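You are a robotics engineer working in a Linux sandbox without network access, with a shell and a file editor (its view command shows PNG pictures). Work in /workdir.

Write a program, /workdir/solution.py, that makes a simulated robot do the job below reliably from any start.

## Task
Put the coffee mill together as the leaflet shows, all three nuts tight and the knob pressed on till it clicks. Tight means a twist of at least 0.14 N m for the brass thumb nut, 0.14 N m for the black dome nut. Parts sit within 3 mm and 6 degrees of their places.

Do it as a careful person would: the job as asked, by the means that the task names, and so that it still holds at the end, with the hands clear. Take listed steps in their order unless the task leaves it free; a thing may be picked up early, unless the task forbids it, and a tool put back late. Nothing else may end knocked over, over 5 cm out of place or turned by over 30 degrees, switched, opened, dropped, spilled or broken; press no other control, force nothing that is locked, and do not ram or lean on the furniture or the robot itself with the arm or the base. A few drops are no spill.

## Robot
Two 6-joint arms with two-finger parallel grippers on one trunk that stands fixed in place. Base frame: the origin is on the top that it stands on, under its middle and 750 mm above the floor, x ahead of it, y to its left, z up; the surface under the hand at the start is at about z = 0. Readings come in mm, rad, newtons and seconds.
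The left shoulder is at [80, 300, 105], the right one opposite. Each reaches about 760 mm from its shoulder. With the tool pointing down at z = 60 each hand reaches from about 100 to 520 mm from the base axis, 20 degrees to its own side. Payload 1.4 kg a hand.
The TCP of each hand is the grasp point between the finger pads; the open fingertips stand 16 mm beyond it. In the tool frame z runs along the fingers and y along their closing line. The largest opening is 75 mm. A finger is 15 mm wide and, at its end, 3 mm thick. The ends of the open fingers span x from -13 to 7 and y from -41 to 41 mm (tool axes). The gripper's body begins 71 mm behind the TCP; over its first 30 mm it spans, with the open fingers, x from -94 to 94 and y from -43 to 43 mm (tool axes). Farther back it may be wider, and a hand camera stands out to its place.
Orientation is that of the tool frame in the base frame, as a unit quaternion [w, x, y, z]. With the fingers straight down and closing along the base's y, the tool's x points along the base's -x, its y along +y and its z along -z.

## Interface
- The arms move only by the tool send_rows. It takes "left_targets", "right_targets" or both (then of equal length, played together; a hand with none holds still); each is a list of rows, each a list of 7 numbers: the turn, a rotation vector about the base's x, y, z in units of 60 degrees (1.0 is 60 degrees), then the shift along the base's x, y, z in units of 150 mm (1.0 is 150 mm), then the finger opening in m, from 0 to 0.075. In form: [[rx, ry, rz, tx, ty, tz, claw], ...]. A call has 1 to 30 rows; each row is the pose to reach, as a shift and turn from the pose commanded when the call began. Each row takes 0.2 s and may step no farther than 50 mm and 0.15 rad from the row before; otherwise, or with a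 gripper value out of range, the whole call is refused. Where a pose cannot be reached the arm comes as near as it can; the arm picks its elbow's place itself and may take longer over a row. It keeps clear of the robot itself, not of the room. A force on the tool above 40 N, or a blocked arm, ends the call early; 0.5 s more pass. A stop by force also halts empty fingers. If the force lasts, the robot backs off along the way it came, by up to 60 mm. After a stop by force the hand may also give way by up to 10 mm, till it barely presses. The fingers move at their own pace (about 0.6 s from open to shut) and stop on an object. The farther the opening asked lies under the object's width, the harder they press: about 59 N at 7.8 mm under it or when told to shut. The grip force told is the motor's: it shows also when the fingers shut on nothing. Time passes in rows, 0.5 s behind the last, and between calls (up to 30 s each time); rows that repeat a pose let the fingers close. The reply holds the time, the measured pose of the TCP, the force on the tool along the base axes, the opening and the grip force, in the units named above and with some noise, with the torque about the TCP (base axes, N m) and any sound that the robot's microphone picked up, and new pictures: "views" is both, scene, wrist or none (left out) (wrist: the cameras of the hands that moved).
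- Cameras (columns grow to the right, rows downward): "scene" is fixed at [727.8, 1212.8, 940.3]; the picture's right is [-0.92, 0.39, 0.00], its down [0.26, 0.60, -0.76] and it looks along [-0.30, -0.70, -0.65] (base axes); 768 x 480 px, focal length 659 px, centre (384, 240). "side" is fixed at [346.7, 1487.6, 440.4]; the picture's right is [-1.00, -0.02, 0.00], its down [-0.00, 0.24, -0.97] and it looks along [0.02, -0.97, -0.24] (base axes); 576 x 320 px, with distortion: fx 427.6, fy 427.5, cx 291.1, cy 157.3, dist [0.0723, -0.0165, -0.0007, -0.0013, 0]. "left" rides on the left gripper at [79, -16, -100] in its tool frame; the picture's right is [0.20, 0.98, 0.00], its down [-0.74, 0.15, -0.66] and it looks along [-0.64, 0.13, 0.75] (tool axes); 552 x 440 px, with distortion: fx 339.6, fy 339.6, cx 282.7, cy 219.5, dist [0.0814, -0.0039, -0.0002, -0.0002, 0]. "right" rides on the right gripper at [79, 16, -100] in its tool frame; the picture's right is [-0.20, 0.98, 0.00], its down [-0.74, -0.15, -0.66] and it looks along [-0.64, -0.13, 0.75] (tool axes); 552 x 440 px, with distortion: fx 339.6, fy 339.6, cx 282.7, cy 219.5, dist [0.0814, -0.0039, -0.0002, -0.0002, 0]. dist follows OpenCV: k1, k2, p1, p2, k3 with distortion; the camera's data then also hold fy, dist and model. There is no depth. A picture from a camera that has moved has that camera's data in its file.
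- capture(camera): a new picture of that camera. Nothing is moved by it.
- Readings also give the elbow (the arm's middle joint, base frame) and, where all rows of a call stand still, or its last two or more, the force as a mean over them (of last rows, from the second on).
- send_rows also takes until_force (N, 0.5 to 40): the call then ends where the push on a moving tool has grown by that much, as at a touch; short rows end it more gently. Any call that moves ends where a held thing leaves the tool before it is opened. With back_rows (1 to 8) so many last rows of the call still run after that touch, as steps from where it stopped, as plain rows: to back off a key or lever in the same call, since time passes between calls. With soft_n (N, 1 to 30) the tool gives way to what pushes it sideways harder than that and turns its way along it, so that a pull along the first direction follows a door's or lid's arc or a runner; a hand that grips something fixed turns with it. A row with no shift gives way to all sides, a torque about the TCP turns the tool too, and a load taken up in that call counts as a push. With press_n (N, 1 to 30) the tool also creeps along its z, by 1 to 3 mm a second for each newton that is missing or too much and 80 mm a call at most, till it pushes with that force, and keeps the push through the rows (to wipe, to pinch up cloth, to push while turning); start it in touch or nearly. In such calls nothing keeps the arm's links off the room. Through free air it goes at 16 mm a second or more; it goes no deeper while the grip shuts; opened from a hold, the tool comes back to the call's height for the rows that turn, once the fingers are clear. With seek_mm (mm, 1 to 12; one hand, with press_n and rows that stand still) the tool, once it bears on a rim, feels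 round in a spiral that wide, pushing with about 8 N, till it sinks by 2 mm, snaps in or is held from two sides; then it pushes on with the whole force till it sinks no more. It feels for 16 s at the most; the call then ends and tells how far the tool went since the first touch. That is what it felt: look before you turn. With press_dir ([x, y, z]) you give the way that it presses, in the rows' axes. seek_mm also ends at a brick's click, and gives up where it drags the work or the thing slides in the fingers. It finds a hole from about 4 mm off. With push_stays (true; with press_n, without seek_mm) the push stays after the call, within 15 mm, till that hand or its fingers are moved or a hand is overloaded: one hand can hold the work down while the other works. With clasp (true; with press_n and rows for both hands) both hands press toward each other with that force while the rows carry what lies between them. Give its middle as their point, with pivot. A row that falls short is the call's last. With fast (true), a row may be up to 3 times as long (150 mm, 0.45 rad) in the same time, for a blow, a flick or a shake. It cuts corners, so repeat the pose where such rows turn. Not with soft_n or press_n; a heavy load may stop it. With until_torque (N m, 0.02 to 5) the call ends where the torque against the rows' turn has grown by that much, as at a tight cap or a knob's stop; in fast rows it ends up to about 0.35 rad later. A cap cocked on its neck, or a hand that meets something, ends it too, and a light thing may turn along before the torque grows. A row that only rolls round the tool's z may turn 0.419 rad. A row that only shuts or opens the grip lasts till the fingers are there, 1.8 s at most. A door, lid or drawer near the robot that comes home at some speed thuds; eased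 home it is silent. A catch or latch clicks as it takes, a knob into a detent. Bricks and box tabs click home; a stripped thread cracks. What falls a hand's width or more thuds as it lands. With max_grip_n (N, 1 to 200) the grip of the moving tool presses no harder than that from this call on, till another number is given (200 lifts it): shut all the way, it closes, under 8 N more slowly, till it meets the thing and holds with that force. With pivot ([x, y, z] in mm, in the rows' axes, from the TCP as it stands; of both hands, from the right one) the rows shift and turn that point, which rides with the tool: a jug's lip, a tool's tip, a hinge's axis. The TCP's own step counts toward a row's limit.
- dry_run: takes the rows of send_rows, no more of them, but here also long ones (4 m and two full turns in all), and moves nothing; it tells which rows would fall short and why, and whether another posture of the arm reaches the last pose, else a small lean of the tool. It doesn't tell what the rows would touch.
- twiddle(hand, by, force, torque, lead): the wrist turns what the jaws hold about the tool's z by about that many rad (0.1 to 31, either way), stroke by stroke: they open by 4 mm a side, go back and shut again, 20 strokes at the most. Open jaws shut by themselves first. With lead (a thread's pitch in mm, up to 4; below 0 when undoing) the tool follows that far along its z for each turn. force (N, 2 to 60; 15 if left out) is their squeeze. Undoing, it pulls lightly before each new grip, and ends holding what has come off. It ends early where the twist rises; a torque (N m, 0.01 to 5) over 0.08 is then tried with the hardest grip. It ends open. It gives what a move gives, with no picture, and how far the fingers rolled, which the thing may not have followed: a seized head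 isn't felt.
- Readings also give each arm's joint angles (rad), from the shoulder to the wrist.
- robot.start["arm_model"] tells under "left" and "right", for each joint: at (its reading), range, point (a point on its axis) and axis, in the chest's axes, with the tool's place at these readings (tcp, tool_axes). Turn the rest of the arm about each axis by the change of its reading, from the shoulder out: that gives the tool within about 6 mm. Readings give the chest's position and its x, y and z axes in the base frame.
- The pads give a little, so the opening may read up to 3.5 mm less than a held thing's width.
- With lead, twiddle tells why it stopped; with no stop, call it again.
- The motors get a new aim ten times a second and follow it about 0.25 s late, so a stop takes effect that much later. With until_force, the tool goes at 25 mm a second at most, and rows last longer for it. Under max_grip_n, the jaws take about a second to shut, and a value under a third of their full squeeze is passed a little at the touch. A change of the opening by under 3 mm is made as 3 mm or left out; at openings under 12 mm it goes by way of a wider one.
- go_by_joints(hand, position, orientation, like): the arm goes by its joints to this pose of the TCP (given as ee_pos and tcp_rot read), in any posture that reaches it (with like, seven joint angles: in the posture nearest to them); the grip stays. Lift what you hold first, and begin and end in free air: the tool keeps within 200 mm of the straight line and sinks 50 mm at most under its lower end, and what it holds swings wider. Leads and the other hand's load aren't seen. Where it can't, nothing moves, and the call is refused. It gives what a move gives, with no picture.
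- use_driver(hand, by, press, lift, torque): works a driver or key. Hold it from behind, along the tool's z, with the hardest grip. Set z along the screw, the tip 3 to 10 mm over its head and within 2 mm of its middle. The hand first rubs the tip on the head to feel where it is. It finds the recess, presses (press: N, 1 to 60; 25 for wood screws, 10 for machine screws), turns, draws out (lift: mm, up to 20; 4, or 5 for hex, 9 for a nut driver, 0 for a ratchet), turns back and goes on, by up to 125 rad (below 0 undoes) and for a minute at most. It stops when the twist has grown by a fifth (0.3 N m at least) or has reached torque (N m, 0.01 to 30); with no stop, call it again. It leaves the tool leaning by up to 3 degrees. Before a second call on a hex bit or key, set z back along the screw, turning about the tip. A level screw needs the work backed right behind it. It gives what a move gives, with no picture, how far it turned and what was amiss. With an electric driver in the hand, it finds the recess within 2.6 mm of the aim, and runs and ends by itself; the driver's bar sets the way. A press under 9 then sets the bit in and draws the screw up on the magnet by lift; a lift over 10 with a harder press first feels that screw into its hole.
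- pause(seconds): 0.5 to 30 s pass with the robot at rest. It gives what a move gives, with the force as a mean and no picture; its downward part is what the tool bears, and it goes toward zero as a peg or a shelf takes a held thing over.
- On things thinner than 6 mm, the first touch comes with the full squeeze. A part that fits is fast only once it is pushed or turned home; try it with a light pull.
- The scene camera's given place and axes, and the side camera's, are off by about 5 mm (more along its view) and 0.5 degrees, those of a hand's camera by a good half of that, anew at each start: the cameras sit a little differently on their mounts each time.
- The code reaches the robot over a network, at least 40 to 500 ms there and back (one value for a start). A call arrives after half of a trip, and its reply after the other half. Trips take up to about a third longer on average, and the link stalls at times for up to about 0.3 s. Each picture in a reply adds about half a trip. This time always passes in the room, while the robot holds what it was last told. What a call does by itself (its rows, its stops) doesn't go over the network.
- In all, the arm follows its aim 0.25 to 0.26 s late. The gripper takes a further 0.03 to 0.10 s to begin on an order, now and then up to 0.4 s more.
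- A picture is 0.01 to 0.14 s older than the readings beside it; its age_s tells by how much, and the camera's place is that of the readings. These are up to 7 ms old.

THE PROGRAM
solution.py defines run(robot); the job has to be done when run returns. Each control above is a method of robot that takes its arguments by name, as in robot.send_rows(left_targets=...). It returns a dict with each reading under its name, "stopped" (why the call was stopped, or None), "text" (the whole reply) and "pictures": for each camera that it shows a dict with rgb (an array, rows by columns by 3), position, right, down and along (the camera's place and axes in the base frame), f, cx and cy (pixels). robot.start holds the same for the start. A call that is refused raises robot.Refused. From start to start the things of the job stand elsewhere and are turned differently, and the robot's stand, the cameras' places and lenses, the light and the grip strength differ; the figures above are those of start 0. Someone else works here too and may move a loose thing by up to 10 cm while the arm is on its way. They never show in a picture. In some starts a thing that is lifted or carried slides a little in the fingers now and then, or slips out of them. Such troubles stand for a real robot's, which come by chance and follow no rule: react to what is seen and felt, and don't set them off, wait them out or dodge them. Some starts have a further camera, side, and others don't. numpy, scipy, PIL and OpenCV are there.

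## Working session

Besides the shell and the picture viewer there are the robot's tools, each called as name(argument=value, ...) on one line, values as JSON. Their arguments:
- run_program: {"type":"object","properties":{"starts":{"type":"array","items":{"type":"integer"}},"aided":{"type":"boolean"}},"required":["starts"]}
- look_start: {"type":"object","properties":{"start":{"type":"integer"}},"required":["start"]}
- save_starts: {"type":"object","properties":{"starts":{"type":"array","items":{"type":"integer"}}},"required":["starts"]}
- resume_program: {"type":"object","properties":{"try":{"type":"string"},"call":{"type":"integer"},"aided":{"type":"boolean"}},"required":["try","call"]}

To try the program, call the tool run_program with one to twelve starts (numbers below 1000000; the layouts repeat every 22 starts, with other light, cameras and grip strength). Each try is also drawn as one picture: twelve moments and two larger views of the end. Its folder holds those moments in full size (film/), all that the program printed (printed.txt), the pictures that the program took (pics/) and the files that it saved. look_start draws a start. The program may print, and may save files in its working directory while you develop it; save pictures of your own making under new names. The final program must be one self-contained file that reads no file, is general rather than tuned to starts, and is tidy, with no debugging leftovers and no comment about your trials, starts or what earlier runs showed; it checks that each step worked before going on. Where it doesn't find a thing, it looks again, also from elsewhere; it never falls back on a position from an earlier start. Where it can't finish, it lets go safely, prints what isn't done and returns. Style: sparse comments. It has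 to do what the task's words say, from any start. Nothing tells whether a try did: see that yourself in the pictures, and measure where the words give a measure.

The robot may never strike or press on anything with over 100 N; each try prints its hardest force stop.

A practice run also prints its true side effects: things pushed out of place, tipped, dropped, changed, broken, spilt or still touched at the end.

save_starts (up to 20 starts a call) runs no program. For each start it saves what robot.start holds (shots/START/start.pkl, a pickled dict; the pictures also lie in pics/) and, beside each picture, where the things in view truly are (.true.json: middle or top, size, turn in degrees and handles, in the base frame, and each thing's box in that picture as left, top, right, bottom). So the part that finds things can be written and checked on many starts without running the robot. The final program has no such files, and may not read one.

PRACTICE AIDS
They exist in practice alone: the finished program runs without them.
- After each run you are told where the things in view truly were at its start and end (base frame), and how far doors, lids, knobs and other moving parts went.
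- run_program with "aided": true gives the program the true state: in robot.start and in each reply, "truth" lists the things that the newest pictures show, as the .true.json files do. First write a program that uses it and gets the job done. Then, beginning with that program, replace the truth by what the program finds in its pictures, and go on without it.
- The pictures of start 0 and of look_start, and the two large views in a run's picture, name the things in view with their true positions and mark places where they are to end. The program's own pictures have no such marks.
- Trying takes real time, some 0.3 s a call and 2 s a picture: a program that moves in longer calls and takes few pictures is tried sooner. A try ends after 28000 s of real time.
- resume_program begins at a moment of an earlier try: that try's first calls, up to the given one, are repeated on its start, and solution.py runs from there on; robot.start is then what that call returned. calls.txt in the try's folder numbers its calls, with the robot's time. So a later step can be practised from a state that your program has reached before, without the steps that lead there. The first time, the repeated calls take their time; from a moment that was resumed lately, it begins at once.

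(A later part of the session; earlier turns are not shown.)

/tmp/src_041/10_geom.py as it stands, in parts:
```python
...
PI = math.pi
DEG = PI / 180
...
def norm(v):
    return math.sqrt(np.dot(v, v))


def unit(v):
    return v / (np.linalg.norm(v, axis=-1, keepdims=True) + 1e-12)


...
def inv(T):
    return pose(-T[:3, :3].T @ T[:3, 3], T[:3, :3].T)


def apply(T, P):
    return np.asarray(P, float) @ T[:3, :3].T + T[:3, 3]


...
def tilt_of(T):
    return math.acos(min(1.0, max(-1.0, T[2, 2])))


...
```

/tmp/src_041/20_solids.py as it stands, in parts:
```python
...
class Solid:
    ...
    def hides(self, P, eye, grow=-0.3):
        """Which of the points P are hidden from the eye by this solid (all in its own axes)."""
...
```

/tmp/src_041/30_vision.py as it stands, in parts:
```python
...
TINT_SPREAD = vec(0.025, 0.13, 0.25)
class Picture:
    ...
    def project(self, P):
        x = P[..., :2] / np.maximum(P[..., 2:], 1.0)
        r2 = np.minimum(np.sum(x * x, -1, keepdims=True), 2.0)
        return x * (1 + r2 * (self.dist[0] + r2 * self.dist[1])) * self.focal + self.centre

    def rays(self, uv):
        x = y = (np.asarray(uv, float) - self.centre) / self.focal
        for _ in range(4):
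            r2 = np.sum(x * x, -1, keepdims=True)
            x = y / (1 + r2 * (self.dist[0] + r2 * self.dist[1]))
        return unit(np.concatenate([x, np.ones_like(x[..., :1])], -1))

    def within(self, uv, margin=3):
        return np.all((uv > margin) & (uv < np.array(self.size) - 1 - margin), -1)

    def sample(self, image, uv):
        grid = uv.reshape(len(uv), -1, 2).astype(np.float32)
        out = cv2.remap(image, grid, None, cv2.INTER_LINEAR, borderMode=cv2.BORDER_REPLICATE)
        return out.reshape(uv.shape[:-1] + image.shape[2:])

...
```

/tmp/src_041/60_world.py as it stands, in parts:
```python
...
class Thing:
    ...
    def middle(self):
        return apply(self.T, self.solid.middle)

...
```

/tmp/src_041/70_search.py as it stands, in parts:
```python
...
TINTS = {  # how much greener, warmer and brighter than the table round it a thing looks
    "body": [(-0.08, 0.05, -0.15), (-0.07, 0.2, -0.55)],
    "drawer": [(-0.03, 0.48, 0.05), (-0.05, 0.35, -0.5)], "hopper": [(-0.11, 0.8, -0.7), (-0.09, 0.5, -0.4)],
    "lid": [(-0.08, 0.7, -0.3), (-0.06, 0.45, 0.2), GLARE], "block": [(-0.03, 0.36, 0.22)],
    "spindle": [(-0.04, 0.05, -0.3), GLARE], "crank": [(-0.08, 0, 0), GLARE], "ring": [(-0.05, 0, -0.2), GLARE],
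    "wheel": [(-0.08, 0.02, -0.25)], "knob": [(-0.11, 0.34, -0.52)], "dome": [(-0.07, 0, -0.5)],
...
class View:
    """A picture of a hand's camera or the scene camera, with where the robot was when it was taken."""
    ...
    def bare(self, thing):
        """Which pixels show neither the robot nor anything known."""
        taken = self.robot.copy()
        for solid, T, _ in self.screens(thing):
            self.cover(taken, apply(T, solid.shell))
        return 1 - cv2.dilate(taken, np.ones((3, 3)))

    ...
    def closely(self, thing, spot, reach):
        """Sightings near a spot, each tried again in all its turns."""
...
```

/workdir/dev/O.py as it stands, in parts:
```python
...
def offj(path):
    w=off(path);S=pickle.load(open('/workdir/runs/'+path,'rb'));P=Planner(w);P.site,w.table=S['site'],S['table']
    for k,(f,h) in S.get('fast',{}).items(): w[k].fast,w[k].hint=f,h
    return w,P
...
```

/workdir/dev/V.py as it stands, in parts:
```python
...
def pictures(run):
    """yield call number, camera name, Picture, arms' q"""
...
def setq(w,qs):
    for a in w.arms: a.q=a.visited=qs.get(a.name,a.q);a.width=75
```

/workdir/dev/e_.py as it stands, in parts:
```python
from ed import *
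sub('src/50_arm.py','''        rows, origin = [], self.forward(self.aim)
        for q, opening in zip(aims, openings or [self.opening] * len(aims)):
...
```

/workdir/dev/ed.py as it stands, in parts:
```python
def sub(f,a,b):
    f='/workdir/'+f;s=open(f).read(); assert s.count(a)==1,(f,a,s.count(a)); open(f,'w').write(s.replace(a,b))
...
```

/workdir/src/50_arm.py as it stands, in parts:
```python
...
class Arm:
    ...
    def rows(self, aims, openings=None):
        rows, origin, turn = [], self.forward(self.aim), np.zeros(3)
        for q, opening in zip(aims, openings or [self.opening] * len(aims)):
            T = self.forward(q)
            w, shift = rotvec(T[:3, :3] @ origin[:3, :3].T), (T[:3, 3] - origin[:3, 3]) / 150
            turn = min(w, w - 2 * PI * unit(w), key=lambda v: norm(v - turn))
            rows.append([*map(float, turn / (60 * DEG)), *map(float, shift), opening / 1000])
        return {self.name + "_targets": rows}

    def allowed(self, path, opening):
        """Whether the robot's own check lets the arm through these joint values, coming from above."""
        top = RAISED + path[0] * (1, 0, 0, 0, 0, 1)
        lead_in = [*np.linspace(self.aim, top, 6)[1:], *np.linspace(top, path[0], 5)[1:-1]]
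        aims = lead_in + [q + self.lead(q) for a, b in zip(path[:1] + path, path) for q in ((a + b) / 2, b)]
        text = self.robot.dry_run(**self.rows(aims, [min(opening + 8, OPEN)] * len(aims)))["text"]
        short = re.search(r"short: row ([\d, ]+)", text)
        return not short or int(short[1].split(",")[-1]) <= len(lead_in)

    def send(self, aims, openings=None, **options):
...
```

```bash
cd /workdir; cat dev/V.py; cat dev/H.py; cat dev/F0.py; cat dev/x10.py; ls runs/041_start351 | head -30; ls runs/041_start351/pics | head -8
```

```text
from O import *
import json,re,layouts
def pictures(run):
    """yield call number, camera name, Picture, arms' q"""
    d='/workdir/runs/'+run
    calls=[int(l.split()[0]) for l in open(d+'/calls.txt') if 'capture' in l]
    files=sorted(f for f in os.listdir(d+'/pics') if f.endswith('.png') and not f.startswith('000'))
    files.sort(key=lambda f:int(f.split('_')[0]))
    A=pickle.load(open(d+'/arm.pkl','rb'))
    for n,f in zip(calls,files):
        j=json.load(open(d+'/pics/'+f[:-3]+'json'));j['rgb']=cv2.imread(d+'/pics/'+f)[:,:,::-1]
        qs={a[1]:a[5] for a in A if a[0]<=n}
        yield n,f.split('_')[1][:-4],Picture(j),qs
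def complete(w,layout):
    for x in layouts.LAY[layout]:
        n=TRUE.get(x['name'])
        if n in w.things and not w[n].known: w[n].put(shifted(true_pose(x,w[n].solid),(6,0,0)),spread(5,3))
def setq(w,qs):
    for a in w.arms: a.q=a.visited=qs.get(a.name,a.q);a.width=75


# ================= dev harness
import pickle, time, os, builtins, sys
np.set_printoptions(precision=2, suppress=True, linewidth=220)
_log = open('log.txt', 'w')
def P_(*a): builtins.print(*a, file=_log, flush=True)
TRUE = {'coffee mill body':'body','grounds drawer':'drawer','ring burr':'ring','burr spindle':'spindle','copper hopper':'hopper','hopper lid':'lid','grind wheel':'wheel','steel crank':'crank','brass thumb nut':'nut','black dome nut':'dome','crank knob':'knob','leaflet':'easel','spindle block':'block'}
class Proxy:
    def __init__(s, robot, n=0): s._r=robot; s.start=robot.start; s.Refused=robot.Refused; s.n=n; s.truth=robot.start.get('truth'); s.t0=time.time(); s.last=robot.start
    def __getattr__(s, k):
        f=getattr(s._r,k)
        def g(**kw):
            r=f(**kw); s.n+=1
            if r.get('truth'): s.truth=r['truth']
            if k not in('capture','dry_run'):
                s.last=r; h='right' if 'right_targets' in kw and 'left_targets' not in kw else kw.get('hand','left')
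                extra=[l for l in r['text'].split('\n') if l!=r['stopped'] and not l.startswith(('stops so far','time_s','left_','right_','chest','left joints','right joints')) and l]
                if VERBOSE or extra or r['stopped']: P_('  #%d %s t%.0f n%d'%(s.n,k[:4],r.get('time_s',0),len(kw.get(h+'_targets',[]))),h[0],r.get(h+'_ee_pos'),'F',r.get(h+'_mean force',r.get(h+'_force')),'T',r.get(h+'_torque'),'w',r.get(h+'_width'),r.get(h+'_grip_force'),r['stopped'] or '',*extra)
            return r
        return g
VERBOSE=False
def f6(d): return np.asarray(d)*[1,1,1,57.3,57.3,57.3]
def draw_(pic, items, name):
    im=(255*(pic.rgb[:,:,::-1]/255.)**.7).astype('uint8'); im=cv2.resize(im,None,fx=2,fy=2,interpolation=cv2.INTER_CUBIC)
    for uv,c in items:
        for u,v in (uv+.5)*2-.5: cv2.circle(im,(int(round(u)),int(round(v))),0,c,-1)
    if pic.size[0]==552: im=im[::-1,::-1]
    os.makedirs('o',exist_ok=True); cv2.imwrite('o/%s.jpg'%name,im,[1,90])
LAST=[None]
locate0=locate
def locate(*a):
    LAST[0]=f=locate0(*a);return f
measure0=World.measure
def measure(self,pic,camera,thing,arm=None,*a,**k):
    if not hasattr(pic,'n'): pic.n=self.robot.n; pic.items=[]
    before=inv(camera().T)@thing.T; W0=thing.node.T; f=measure0(self,pic,camera,thing,arm,*a,**k); T=inv(camera().T)@thing.T
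    o=Outline(pic,thing.solid,T,self.screens(camera().T,arm,thing),1500)
    if len(o.P): pic.items.append((o.place(T)[0],(0,0,255) if f else (255,0,255))); draw_(pic,pic.items,'%04d'%pic.n)
    if f: P_('   see#%d'%pic.n,thing.name,'s%.2f p%.2f'%(f.score,f.part),'inn',f6(twist(before,f.T)).round(1),'MOVED' if f.moved else '')
    elif LAST[0]: P_('   see#%d'%pic.n,thing.name,'FAILED %.2f p%.2f'%(LAST[0].score,o.shown/o.whole),f6(twist(before,LAST[0].T)).round(1))
    return f
World.measure=measure
def bbox_mid(t): return apply(t.T,t.solid.middle)
def versus(w,*names):
    for n in names:
        t=w[n]; c=[x for x in w.robot.truth or [] if TRUE.get(x['name'])==n.split()[0]]
        if c:
            x=min(c,key=lambda x:norm(x['centre']-bbox_mid(t))); P_('   truth',n,x['centre'],x['yaw'],x['tilt'],x['foot_top_z'],'est-true',(bbox_mid(t)-x['centre']).round(1),'yaw %.1f tilt %.1f'%(yaw_of(t.T)/DEG,tilt_of(t.T)/DEG))
def true_pose(x,solid):
    R=rz(x['yaw']*DEG)
    if TRUE[x['name']]=='knob' and x['tilt']>45: R=R@rx(KNOB_SIGN*x['tilt']*DEG) if KNOB_AXIS=='x' else R@ry(KNOB_SIGN*x['tilt']*DEG)
    T=pose(x['centre']-R@solid.middle,R)
    if x['tilt']<5 and x['foot_top_z'][0]<1: T[2,3]=0
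    return T
KNOB_SIGN=1;KNOB_AXIS='y'
def seed(w,layout):
    sys.path.insert(0,'/workdir/dev'); import layouts; k=1
    for x in layouts.LAY[layout]:
        n=TRUE.get(x['name'])
        if n=='nut': n='nut %d'%k; k+=1
        if n: w[n].put(true_pose(x,w[n].solid),spread((1,1,.1),(.1,.1,1)))
    T=w['spindle'].T; w['block'].put(flat(T[0,3],T[1,3],yaw_of(T)),spread((1,1,.1),(.1,.1,1))); w['spindle'].put(pose((0,0,14)),spread((.4,.4,.1),(.5,.5,3)),w['block'],spread((.4,.4,.1),(.5,.5,3)))
def ck(w,name,job=None):
    S=dict(n=w.robot.n,cov=w.belief.cov,nodes=[(n.T,n.total) for n in w.belief.nodes],fixed=list(w.fixed),
      things={k:(t.parent and t.parent.name,t.known,t.done,t.slack) for k,t in w.things.items()},
      arms=[(a.q,a.aim,a.bias,a.visited,a.opening,a.held and a.held.name,(a.held_width,a.load)) for a in w.arms])
    pickle.dump(S,open('ck_%s.pkl'%name,'wb'));save_arm(); P_('== CK',name,'call',w.robot.n,'real %.0f'%(time.time()-w.robot.t0))
def restore(robot,path):
    S=pickle.load(open(path,'rb')); r=Proxy(robot,S['n']); st=pickle.load(open(os.path.dirname(path)+'/start.pkl','rb')); pickle.dump(st,open('start.pkl','wb'))
    r.start=st; w=World(r); w.belief.cov=S['cov'][:6*NODES,:6*NODES].copy()
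    for n,(T,x) in zip(w.belief.nodes,S['nodes']): n.T,n.total=T,x
    by={**w.things,'left':w.left,'right':w.right,None:None}
    for k,(p,kn,d,sl) in S['things'].items(): t=w[k]; t.parent,t.known,t.done,t.slack=by[p],kn,d,sl
    for a,(q,aim,b,v,o,h,g) in zip(w.arms,S['arms']):
        if 'left_ee_pos' in robot.start: a.read(robot.start)
        else: a.width=max(o,20)
        a.q,a.aim,a.bias,a.visited,a.opening,a.held,(a.held_width,a.load)=q,aim,b,v,o,by[h],g
    return w
def fresh(robot):
    pickle.dump(robot.start,open('start.pkl','wb')); return World(Proxy(robot))

ARM=[]
send0=Arm.send
def send(self,aims,*a,**k):
    q0,a0=self.q,self.aim;ok=send0(self,aims,*a,**k);ARM.append((self.robot.n,self.name,q0,a0,np.array(aims),self.q,ok,self.held and self.held.name,self.force,k));return ok
Arm.send=send
def save_arm(): pickle.dump(ARM,open('arm.pkl','wb'))
def layout_of(robot):
    sys.path.insert(0,'/workdir/dev'); import layouts
    b=[x for x in robot.start['truth'] if x['name']=='coffee mill body'][0]
    return min(range(22),key=lambda k:min(norm(np.subtract(x['centre'],b['centre'])) for x in layouts.LAY[k] if x['name']==b['name']))
# ---- stub finder (truth) and tracing
def tr(cls,name,show=lambda s,r,*a,**k:''):
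    f=getattr(cls,name)
    def g(s,*a,**k):
        r=f(s,*a,**k)
        try: x=show(s,r,*a,**k)
        except Exception as e: x='?'+repr(e)
        if x is not None: P_(' ',name,x)
        return r
    setattr(cls,name,g)
def pol(w,T): d=T[:3,3]-w.left.base[:3,3];return '%d/%d/%d'%(math.hypot(*d[:2]),bearing(d)/DEG,yaw_of(T)/DEG)
def mv(m): return m and '%s %s w%.0f lean%.0f q%s'%(m.thing.name,m.arm.name,m.hold.width,math.acos(-m.G[2,2])/DEG,m.arm.solve(m.thing.T@m.G,0))
tr(Planner,'to_seat',lambda s,r,t:mv(r) or 'none '+t.name)
tr(Planner,'to_spot',lambda s,r,t,*a:r and mv(r)+' to '+pol(s.world,r.goal)+' tilt%d'%(tilt_of(r.goal)/DEG) or 'none '+t.name)
tr(Planner,'choose_site',lambda s,r:(r,pol(s.world,s.world['body'].T),pol(s.world,s.site)))
tr(Job,'take',lambda s,r,m:(r,m.thing.name,m.arm.width,'level %.1f/%.1f'%(min(apply(inv(m.hold.frame)@inv(m.thing.T)@m.arm.T,[(-5.4,0,TIP),(5.9,0,TIP)])[:,2]),m.hold.level),'call',s.world.robot.n,'t',s.world.robot.last['time_s'],versus(s.world,m.thing.name)))
tr(Planner,'nudging',lambda s,r,t,*a:r and (t.name,pol(s.world,t.T),r[0].name,r[1],'lean',math.acos(-r[2][2,2])/DEG,r[2][:3,3],r[3]))
tr(Job,'put',lambda s,r,m:(m.thing.name,f6(twist(m.goal,m.thing.T)).round(1),versus(s.world,m.thing.name)))
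tr(Job,'seated',lambda s,r,a,t,*k:(r,t.name,t.node.T[:3,3]-SEATS[t.name].place,'tilt %.1f'%(tilt_of(t.node.T)/DEG),versus(s.world,t.name)))
tr(Fitting,'sink',lambda s,r,h:'%.1f %s F%s'%(h,f6(s.offset()).round(1),s.arm.force))
tr(Fitting,'peck',lambda s,r,g:(g,r,f6(s.offset()).round(1)))
tr(Fitting,'press',lambda s,r:(s.snapped(),f6(s.offset()).round(1)))
tr(Turning,'stroke',lambda s,r,a,b,f,*k,**kk:'%d>%d at %d f%s %s tq %.2f h%.1f w%.1f'%(a/DEG,b/DEG,s.at/DEG,f,r,s.arm.torque[2],s.height,s.arm.width))
tr(Fitting,'rub',lambda s,r,g,*a:(g,r,f6(s.offset()).round(1)))
tr(Turning,'tighten',lambda s,r:(r,s.thing.name,s.arm.name,s.G[2,2]))
def truth_of(w,t,m):
    c=[x for x in w.robot.truth or [] if TRUE.get(x['name'])==t.kind];x=min(c,key=lambda x:norm(x['centre']-m),default=None)
    return x and ((m-x['centre']).round(0),x['yaw'],x['tilt'])
tr(Finder,'note',lambda s,r,t,f,c:(t.name,'worth %.2f'%f.worth,t.middle.round(0),'yaw %.0f tilt %.0f'%(yaw_of(t.T)/DEG,tilt_of(t.T)/DEG),truth_of(s.world,t,t.middle)))
tr(Finder,'inspect',lambda s,r,t,p,*a,**k:None if t.known else ('NOTHING',t.name,p.round(0),truth_of(s.world,t,p),s.world.robot.n))
tr(Finder,'turn',lambda s,r,t,a:a)
tr(Finder,'recognise',lambda s,r,a,t,*k:None if t.known else (t.name,r and round(r.worth,2),s.world.robot.n))
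tr(Finder,'face',lambda s,r,t:('yaw %.0f'%(yaw_of(t.T)/DEG),truth_of(s.world,t,t.middle)))
tr(Finder,'in_seat',lambda s,r,t,st:r and (t.name,t.node.T[:3,3]-st.place,yaw_of(t.node.T)/DEG) or None)
tr(Finder,'follow_up',lambda s,r,v,n:(n,[t.name for t in s.lost()],s.world.robot.n,'real %.0f'%(time.time()-s.world.robot.t0)))
look0=Fitting.look
def look(s,keenly=False,across=False,touch=None):
    a=s.offset();r=look0(s,keenly,across,touch)
    if across: P_('  ACROSS',s.thing.name,r,f6(a).round(1),'->',f6(s.offset()).round(1),s.world.robot.n)
    return r
Fitting.look=look
boards0=View.boards
def boards(s,*a):
    r=boards0(s,*a);P_('  boards',s.arm and s.arm.name,[(round(f.worth,2),f.place[:2,3].round(),round(yaw_of(f.place)/DEG)) for f in r[:2]]);return r
View.boards=boards
tr(Job,'point_crank',lambda s,r:s.crank_error()/DEG)
tr(Job,'swing_crank',lambda s,r,*a:s.crank_error()/DEG)
tr(Thing,'lose',lambda s,r,p:('LOST',s.name,p.round(0)))
def ck(w,name,job):
    S=dict(n=w.robot.n,cov=w.belief.cov,nodes=[(n.T,n.total) for n in w.belief.nodes],site=job.planner.site,table=w.table,fast={k:(t.fast,t.hint) for k,t in w.things.items()},
      things={k:(t.parent and t.parent.name,t.known,t.done,t.slack) for k,t in w.things.items()},
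      arms=[(a.q,a.aim,a.bias,a.visited,a.opening,a.held and a.held.name,(a.held_width,a.load)) for a in w.arms])
    pickle.dump(S,open('ck_%s.pkl'%name.replace(' ',''),'wb'));save_arm(); P_('== CK',name,'call',w.robot.n,'t',w.robot.last['time_s'],'real %.0f'%(time.time()-w.robot.t0))
def make_job(robot,path=None):
    if path:
        w=restore(robot,path);S=pickle.load(open(path,'rb'));job=Job.__new__(Job);job.world=w;job.planner=Planner(w);job.finder=Finder(w);job.planner.site,w.table=S['site'],S['table'];job.undo={};job.troubles=job.pointings=0;job.surveyed=True;w.wake=lambda a:None
        for k,(f,h) in S.get('fast',{}).items(): w[k].fast,w[k].hint=f,h
    else:
        pickle.dump(robot.start,open('start.pkl','wb'));job=Job(Proxy(robot))
    return job
advance0=Job.advance
def advance(s):
    w=s.world
    if not hasattr(s,'ck0'): s.ck0=1;ck(w,'survey',s)
    n=next((n for n in ('body',*SEATS) if not w[n].done),'end');r=advance0(s);ck(w,n,s);return r
Job.advance=advance
def attempt(s,action):
    import traceback
    try: action();return True
    except (Stuck,s.world.robot.Refused) as e:
        P_('!! TROUBLE',repr(e),'call',s.world.robot.n,' '.join(f.name for f in traceback.extract_tb(e.__traceback__) if f.name not in('g','attempt')));print(e);return False
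Job.attempt=attempt
def run(robot):
    job=make_job(robot,globals().get('RESUME'))
    try: job.run()
    finally: save_arm()
    P_('crank error',job.crank_error()/DEG);print('t',job.world.robot.last['time_s'])
arm.pkl
calls.txt
ck_body.pkl
ck_crank.pkl
ck_dome.pkl
ck_drawer.pkl
ck_end.pkl
ck_hopper.pkl
ck_knob.pkl
ck_lid.pkl
ck_nut1.pkl
ck_nut2.pkl
ck_ring.pkl
ck_spindle.pkl
ck_survey.pkl
ck_wheel.pkl
film
film.png
log.txt
o
pics
printed.txt
solution.py
start.pkl
000_left.json
000_left.png
000_right.json
000_right.png
000_scene.json
000_scene.png
000_side.json
000_side.png
```

```bash
cd /workdir; cat dev/O.py; grep -n "recognise\|NOTHING\|note knob\|follow_up" runs/041_start351/log.txt | head -60 | cut -c1-160
```

```text
from S import *
os.makedirs('/tmp/off',exist_ok=True);os.chdir('/tmp/off')
exec(open('/workdir/dev/H.py').read())
P_=print
class Fake:
    Refused=Exception
    def __init__(s,start): s.start=start
    def dry_run(s,**k): return {'text':''}
def off(path):
    path='/workdir/runs/'+path
    st=pickle.load(open(os.path.dirname(path)+'/start.pkl','rb'));return restore(Fake(st),path)
def offj(path):
    w=off(path);S=pickle.load(open('/workdir/runs/'+path,'rb'));P=Planner(w);P.site,w.table=S['site'],S['table']
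    for k,(f,h) in S.get('fast',{}).items(): w[k].fast,w[k].hint=f,h
    return w,P
def why(w,P,t):
    import collections
    for arm in w.arms:
        way=[t.T,lifted(t.T,P.rise(t))];cost=P.ease(arm,t,[way])[0];C=collections.Counter()
        for g in np.flatnonzero(np.isfinite(cost)):
            G,op=P.tools[t.kind][g],P.holds[t.kind][g].opening
            path=[arm.solve(T@G,.03) for T in [way[0],lifted(way[0],15),way[1]]]
            if any(q is None for q in path): C['ik']+=1;continue
            base=w.room(arm,path,op,None,[],-2,True)
            each={n:w.room(arm,path,op,None,[(o.solid,o.T)],-2,True) for n,o in w.things.items() if o.known and o is not t}
            n=min(each,key=each.get)
            C[('base',int(base//5*5)) if base<.5 else (n,int(each[n]//5*5)) if each[n]<.5 else 'self' if w.room(arm,path[:2],op,None,[(t.solid,way[0])],-2,True)<-.5 else 'ok']+=1
        print(arm.name,np.isfinite(cost).sum(),dict(C))
21:  recognise ('ring', np.float64(0.14), 22)
22:  inspect ('NOTHING', 'ring', array([ 221., -101.,   11.]), None, 22)
23:  recognise ('knob', np.float64(0.37), 24)
24:  recognise ('knob', np.float64(0.29), 26)
25:  recognise ('knob', np.float64(0.27), 28)
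26:  inspect ('NOTHING', 'knob', array([694., 347.,  12.]), None, 28)
39:  follow_up (0, ['ring', 'knob'], 37, 'real 461')
45:  inspect ('NOTHING', 'knob', array([694., 347.,  12.]), None, 44)
46:  follow_up (1, ['knob'], 44, 'real 495')
47:  inspect ('NOTHING', 'knob', array([694., 347.,  12.]), None, 47)
48:  follow_up (2, ['knob'], 47, 'real 507')
50:  recognise ('knob', np.float64(0.24), 51)
51:  recognise ('knob', np.float64(0.2), 54)
52:  inspect ('NOTHING', 'knob', array([656., 315.,  10.]), None, 54)
53:  follow_up (3, ['knob'], 54, 'real 554')
54:  follow_up (4, ['knob'], 54, 'real 557')
55:  follow_up (5, ['knob'], 54, 'real 563')
58:  recognise ('knob', None, 57)
59:  inspect ('NOTHING', 'knob', array([ 55., 154.,  14.]), None, 57)
60:  follow_up (6, ['knob'], 57, 'real 585')
61:  follow_up (7, ['knob'], 57, 'real 588')
62:  follow_up (8, ['knob'], 57, 'real 592')
66:  recognise ('knob', None, 59)
67:  inspect ('NOTHING', 'knob', array([ 99., 203.,  13.]), None, 59)
68:  follow_up (9, ['knob'], 59, 'real 607')
69:  inspect ('NOTHING', 'knob', array([689., 351.,  17.]), None, 59)
70:  follow_up (10, ['knob'], 59, 'real 609')
71:  inspect ('NOTHING', 'knob', array([686., 351.,  15.]), None, 59)
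72:  follow_up (11, ['knob'], 59, 'real 612')
73:  inspect ('NOTHING', 'knob', array([681., 353.,  17.]), None, 59)
74:  follow_up (12, ['knob'], 59, 'real 613')
75:  follow_up (13, ['knob'], 59, 'real 615')
76:  follow_up (14, ['knob'], 59, 'real 618')
77:  follow_up (15, ['knob'], 61, 'real 629')
78:  recognise ('knob', np.float64(0.32), 66)
79:  recognise ('knob', np.float64(0.15), 68)
80:  inspect ('NOTHING', 'knob', array([697., 344.,  13.]), None, 68)
81:  follow_up (16, ['knob'], 68, 'real 652')
82:  follow_up (17, ['knob'], 70, 'real 659')
83:  follow_up (18, ['knob'], 72, 'real 666')
86:  recognise ('knob', None, 76)
87:  inspect ('NOTHING', 'knob', array([322., 179.,  13.]), None, 76)
88:  follow_up (19, ['knob'], 76, 'real 679')
89:  follow_up (20, ['knob'], 79, 'real 687')
90:  follow_up (21, ['knob'], 81, 'real 692')
91:  follow_up (22, ['knob'], 83, 'real 696')
92:  follow_up (23, ['knob'], 86, 'real 723')
94:  recognise ('knob', None, 91)
95:  inspect ('NOTHING', 'knob', array([494., 134.,  13.]), None, 91)
96:  follow_up (24, ['knob'], 91, 'real 748')
97:  inspect ('NOTHING', 'knob', array([698., 346.,  15.]), None, 94)
98:  follow_up (25, ['knob'], 94, 'real 756')
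99:  follow_up (26, ['knob'], 96, 'real 764')
100:  follow_up (27, ['knob'], 100, 'real 793')
101:  recognise ('knob', None, 106)
102:  inspect ('NOTHING', 'knob', array([  89., -214.,   13.]), None, 106)
103:  follow_up (28, ['knob'], 106, 'real 816')
104:  follow_up (29, ['knob'], 109, 'real 826')
105:  inspect ('NOTHING', 'knob', array([699., 346.,  14.]), None, 111)
106:  follow_up (30, ['knob'], 111, 'real 830')
```

```bash
cd /workdir/dev; cat > k1.py <<'E'
from V import *
w,P=offj('041_start351/ck_survey.pkl')
k=w['knob'];spot=k.middle.copy();print(spot,tilt_of(k.T)/DEG)
k.known=False;k.hint=None
ims=[]
for n,cam,pic,qs in pictures('041_start351'):
    if n in (24,26,28,44,47,51,54,66,68):
        setq(w,qs);arm=w.left if cam=='left' else w.right
        v=View(w,pic,arm);bare=v.bare(k)
        fs=v.closely(k,spot,70)
        for f in fs[:2]:
            # terms
            solid=k.solid;T=f.T
            uv = pic.project(apply(T, solid.hull))
            pad = 7 + 0.05 * np.ptp(uv, axis=0).max()
            uv = np.stack(np.meshgrid(*np.linspace(uv.min(0) - pad, uv.max(0) + pad, 30).T), -1).reshape(-1, 2)
            uv = uv[pic.within(uv) & (pic.sample(bare, uv) > 0)]
            far = norm(apply(T, solid.middle))
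            Pp, eye, pixel = apply(inv(T), pic.rays(uv) * (far + 2 * solid.radius)), inv(T)[:3, 3], far / pic.focal[0]
            inside, around = solid.hides(Pp, eye), solid.hides(Pp, eye, pad * pixel) & ~solid.hides(Pp, eye, 2.5 * pixel)
            slopes = [(pic.sample(pic.tone, uv[around] + d) - pic.sample(pic.tone, uv[around] - d)).mean(1) for d in np.eye(2)]
            busy = max(np.median(np.hypot(*slopes)) - 0.045, 0)
            inside, around = pic.sample(pic.tints, uv[inside]), pic.sample(pic.tints, uv[around])
            table = np.median(around, 0)
            miss = np.linalg.norm(np.median(inside, 0) - table - TINTS['knob'] / TINT_SPREAD, axis=1).min()
            mixed = np.mean((np.abs(around[:, 0] - table[0]) > 1.4) | (around[:, 1] > table[1] + 2))
            print(n,'score %.2f worth %.2f'%(f.score,f.worth),f.spot.round(),'miss %.2f mixed %.2f busy %.3f'%(miss,mixed,busy),'table',table,'in',np.median(inside,0),'far %.0f'%far, 'pct',np.percentile(around,[15,85],axis=0).round(1).tolist())
        c=pic.project(apply(inv(v.camera),spot)).astype(int)
        im=cv2.copyMakeBorder(pic.rgb,80,80,80,80,cv2.BORDER_CONSTANT)[c[1]+20:c[1]+140,c[0]+20:c[0]+140]
        if im.shape[:2]==(120,120): ims.append(cv2.resize(im,None,fx=2,fy=2))
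    if n>70:break
cv2.imwrite('/workdir/view/a.png',np.hstack(ims[:6])[:,:,::-1])
E
python k1.py
```

```text
[687.96 349.4   13.11] 80.40072227115584
24 score 0.77 worth 0.34 [692. 349.  18.] miss 4.36 mixed 0.16 busy 0.000 table [ 2.41 -2.24 17.32] in [-0.28  2.72 18.49] far 205 pct [[1.6, -2.6, 16.3], [3.7, -0.7, 19.6]]
26 score 0.71 worth 0.26 [690. 348.  16.] miss 4.36 mixed 0.27 busy 0.000 table [ 3.18 -2.59 17.62] in [-0.4   2.9  18.72] far 218 pct [[2.5, -3.0, 16.6], [4.6, -0.6, 20.7]]
28 score 0.67 worth 0.22 [686. 352.  17.] miss 4.52 mixed 0.21 busy 0.000 table [ 2.61 -2.36 17.59] in [-0.33  3.   18.79] far 222 pct [[2.0, -2.8, 16.9], [4.2, -0.6, 20.5]]
51 score 0.64 worth 0.12 [686. 353.  13.] miss 4.56 mixed 0.19 busy 0.000 table [ 2.46 -2.24 17.37] in [-0.35  2.8  18.81] far 215 pct [[1.6, -2.7, 16.5], [3.9, -0.6, 19.7]]
54 score 0.35 worth 0.22 [682. 352.  12.] miss 1.03 mixed 0.30 busy 0.000 table [ 3.54 -0.62 19.74] in [-0.03  2.58 17.86] far 208 pct [[-0.1, -2.2, 17.2], [4.5, 2.1, 20.5]]
66 score 0.72 worth 0.31 [695. 348.  15.] miss 4.34 mixed 0.21 busy 0.000 table [ 2.61 -2.28 17.56] in [-0.35  2.83 18.73] far 218 pct [[1.9, -2.7, 16.8], [4.2, -0.6, 20.4]]
68 score 0.34 worth 0.18 [681. 354.  12.] miss 1.01 mixed 0.26 busy 0.000 table [ 3.43 -0.61 19.56] in [-0.09  2.28 17.89] far 223 pct [[0.1, -2.3, 17.3], [4.5, 1.6, 20.7]]
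```

View /workdir/view/a.png

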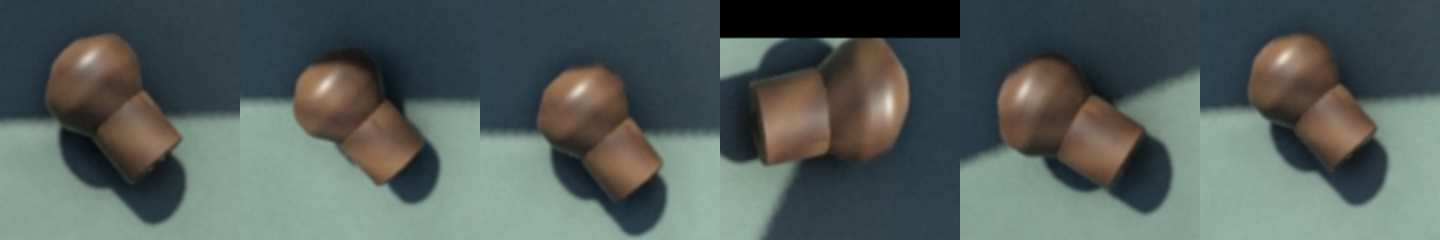

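```bash
cd /workdir/dev; cat > e1.py <<'E'
from ed import *
sub('src/70_search.py','''        table = np.median(around, 0)
        miss = np.linalg.norm(np.median(inside, 0) - table - TINTS[thing.kind] / TINT_SPREAD, axis=1).min()
''','''        table, lit = np.median(around, 0), np.median(around[around[:, 2] >= np.percentile(around[:, 2], 75)], 0)
        miss = (cdist(np.median(inside, 0) - [table, lit], TINTS[thing.kind] / TINT_SPREAD).min(1) + (0, 0.5)).min()
''')
sub('src/50_arm.py','''            turn = min(w, w - 2 * PI * unit(w), key=lambda v: norm(v - turn))
''','''            turn = min((w + 2 * PI * k * unit(w) for k in (0, -1, 1)), key=lambda v: norm(v - turn))
''')
sub('src/50_arm.py','''        return not short or int(short[1].split(",")[-1]) <= len(lead_in)
''','''        return "no clear posture" not in text and (not short or int(short[1].split(",")[-1]) <= len(lead_in))
''')
E
python e1.py; python k1.py | cut -c1-60; grep -rn "no clear posture" ../runs/04[2-5]*/log.txt ../runs/04[2-5]*/printed.txt 2>/dev/null | head -5 | cut -c1-600; cat S.py
```

```text
[687.96 349.4   13.11] 80.40072227115584
24 score 0.77 worth 0.63 [692. 349.  18.] miss 4.36 mixed 0.
26 score 0.71 worth 0.53 [690. 348.  16.] miss 4.36 mixed 0.
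28 score 0.67 worth 0.51 [686. 352.  17.] miss 4.52 mixed 0.
51 score 0.64 worth 0.43 [686. 353.  13.] miss 4.56 mixed 0.
54 score 0.59 worth 0.40 [692. 352.  15.] miss 4.23 mixed 0.
66 score 0.72 worth 0.60 [695. 348.  15.] miss 4.34 mixed 0.
68 score 0.63 worth 0.44 [692. 353.  15.] miss 4.33 mixed 0.
../runs/043_start2/printed.txt:2:  plain left hand would fall short: row 5, 9, 10 (row 5: joint 4 at its end (1 is at the shoulder); short by 178.0 mm and 5.149 rad; no clear posture reaches the last pose from here; it does with the tool turned by [0.244, -0.07, 0.087] rad about the base axes)
../runs/043_start2/printed.txt:3:  unwr  left hand would fall short: row 9, 10 (row 9: the arm would meet the robot's body; short by 10.0 mm and 0.035 rad; no clear posture reaches the last pose from here; it does with the tool turned by [0.244, -0.07, 0.087] rad about the base axes)
../runs/043_start2/printed.txt:5:  plain left hand would fall short: row 5, 9, 10 (row 5: joint 4 at its end (1 is at the shoulder); short by 178.0 mm and 5.149 rad; no clear posture reaches the last pose from here; it does with the tool turned by [0.244, -0.07, 0.087] rad about the base axes)
../runs/043_start2/printed.txt:6:  unwr  left hand would fall short: row 9, 10 (row 9: the arm would meet the robot's body; short by 10.0 mm and 0.035 rad; no clear posture reaches the last pose from here; it does with the tool turned by [0.244, -0.07, 0.087] rad about the base axes)
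../runs/043_start2/printed.txt:11:  plain left hand would fall short: row 9, 10 (row 9: the arm would meet the robot's body; short by 14.0 mm and 0.052 rad; no clear posture reaches the last pose from here; it does with the tool turned by [0.122, -0.471, -0.175] rad about the base axes)
import glob as _g,pickle,time,sys,os
for _f in sorted(_g.glob('/workdir/src/*.py')): exec(compile(open(_f).read(),_f,'exec'))
np.set_printoptions(precision=2,suppress=True,linewidth=200)
from mont import mont
def draw(pic,items,zoom=2,crop=None,gamma=.7,flip=True,label=None):
    im=(255*(pic.rgb[:,:,::-1]/255.)**gamma).astype('uint8');pts=[]
    for solid,T,*scr in items:
        o=Outline(pic,solid,T,scr[0] if scr else (),most=2000);pts.append(o.place(T)[0])
    P=np.vstack(pts) if pts else np.zeros((0,2))
    if crop is None: crop=(0,0,*pic.size)
    elif isinstance(crop,int):
        if not len(P): return np.zeros((50,50,3),'uint8')
        lo=np.maximum(P.min(0)-crop,0).astype(int);hi=(P.max(0)+crop).astype(int);crop=(*lo,*hi)
    im=im[crop[1]:crop[3],crop[0]:crop[2]]
    if zoom>20: zoom=zoom/max(im.shape[:2])
    im=cv2.resize(im,None,fx=zoom,fy=zoom,interpolation=cv2.INTER_CUBIC)
    for k,p in enumerate(pts):
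        for u,v in (p-crop[:2]+.5)*zoom-.5: cv2.circle(im,(int(round(u)),int(round(v))),0,[(0,0,255),(0,255,0),(255,0,255),(0,255,255),(255,255,0)][k%5],-1)
    im=im[::-1,::-1].copy() if flip else im
    if label: cv2.putText(im,str(label),(3,14),0,.5,(0,255,255),1)
    return im
def rectify(pic,T,o,a,b,ra,rb,s=4,grid=10,gamma=.7):
    A,B=np.meshgrid(np.arange(ra[0],ra[1],1/s),np.arange(rb[1],rb[0],-1/s))
    uv=pic.project(apply(T,vec(*o)+A[...,None]*vec(*a)+B[...,None]*vec(*b))).astype(np.float32)
    im=cv2.remap((255*(pic.rgb[:,:,::-1]/255.)**gamma).astype('uint8'),uv,None,cv2.INTER_CUBIC)
    for x in range(int(np.ceil(ra[0]/grid))*grid,int(ra[1]),grid):
        for y in range(int(np.ceil(rb[0]/grid))*grid,int(rb[1])+1,grid):
            cv2.drawMarker(im,(int((x-ra[0])*s),int((rb[1]-y)*s)),(0,0,255) if x and y else (0,255,0),0,3)
        if x%(2*grid)==0: cv2.putText(im,str(x),(int((x-ra[0])*s)-8,im.shape[0]-3),0,.33,(0,255,255))
    for y in range(int(np.ceil(rb[0]/grid))*grid,int(rb[1])+1,grid): cv2.putText(im,str(y),(0,int((rb[1]-y)*s)+3),0,.33,(0,255,255))
    return im
def coarse(pic,solid,T,cov,screens=(),reach=45,n=4,rolls=(0,)):
    c=apply(T,solid.middle);uv=pic.project(c);c0=[]
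    for a in rolls:
        T1=turned(T,unit(c)*a,c);o=Outline(pic,solid,T1,screens,200)
        for s,d in peaks(o.slide(T1,reach,2),n):
            c0.append((s,turned(T1,np.cross(unit(c),pic.rays(uv+d)),np.zeros(3))))
    c0.sort(key=lambda x:-x[0])
    return max((Fit(pic,solid,T1,T1,cov,screens) for s,T1 in c0[:n]),key=lambda f:f.score)
def boot(pic,solid,T,screens=(),n=30,mm=9,deg=3,seed=0,reach=60):
    rng=np.random.default_rng(seed);c=apply(T,solid.middle);uv=pic.project(c);c0=[]
    for k in range(n):
        T1=turned(T,rng.normal(size=3)*deg*DEG*(k>0),c);T1=shifted(T1,unit(c)*rng.normal()*mm*(k>0));o=Outline(pic,solid,T1,screens,200)
        if len(o.P)<6: continue
        for s,d in peaks(o.slide(T1,reach,3),2):
            c0.append((s,turned(T1,np.cross(unit(c),pic.rays(uv+d)),np.zeros(3))))
    c0.sort(key=lambda x:-x[0])
    return max((Fit(pic,solid,T1,T1,spread(8,5),screens,(6,4,2.5,1.5,1)) for s,T1 in c0[:6]),key=lambda f:f.score)
def dims_fit(make,D,free,views,cov,iters=4,widths=None,sd=2.):
    """views: dicts with pic,T,prior,screens. Refines D[free] and the poses together."""
    for it in range(iters):
        width=widths[it] if widths else max(1,3*.6**it)
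        sol=make(D);E0=np.vstack([p.edges() for p in sol.pieces_for(D)]) if hasattr(sol,'pieces_for') else np.vstack([p.edges() for p in sol.pieces])
        row,t=sol.source;pts=lambda E:E[row,0]+(E[row,1]-E[row,0])*t[:,None]
        dP=np.stack([(pts(np.vstack([p.edges() for p in make({**D,k:D[k]+.01},True)]))-pts(E0))/.01 for k in free],2)
        n=len(free);Hh=np.eye(n)/sd**2;b=np.zeros(n);keep=[]
        for v in views:
            c=v.get('cov',cov);f=Fit(v['pic'],sol,v['T'],v['prior'],c,v.get('screens',()),(width*1.5,width));v['T']=f.T;v['score']=f.score;v['fit']=f
            if f.shown==0: continue
            o=f.outline;J,off,lk=o.equations(f.T,width);w=o.weight*lk/(lk+.15)/(12*(.4*width)**2)
            K=np.einsum('ij,ijk->ik',J[:,:3],dP[o.index]);st=np.linalg.inv(c)
            A=np.linalg.inv(J.T@(J*w[:,None])+st);Bm=J.T@(K*w[:,None]);g=J.T@(w*off)+st@twist(f.T,v['prior'])
            Hh+=K.T@(K*w[:,None])-Bm.T@A@Bm;b+=K.T@(w*off)-Bm.T@A@g
        d=np.linalg.solve(Hh,b);s=np.sqrt(np.diag(np.linalg.inv(Hh)))
        for k,x in zip(free,d): D[k]+=x
    print(' '.join('%s=%.2f(%.2f)'%(k,D[k],x) for k,x in zip(free,s)));print('scores',np.array([v['score'] for v in views]))
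    return make(D)
```

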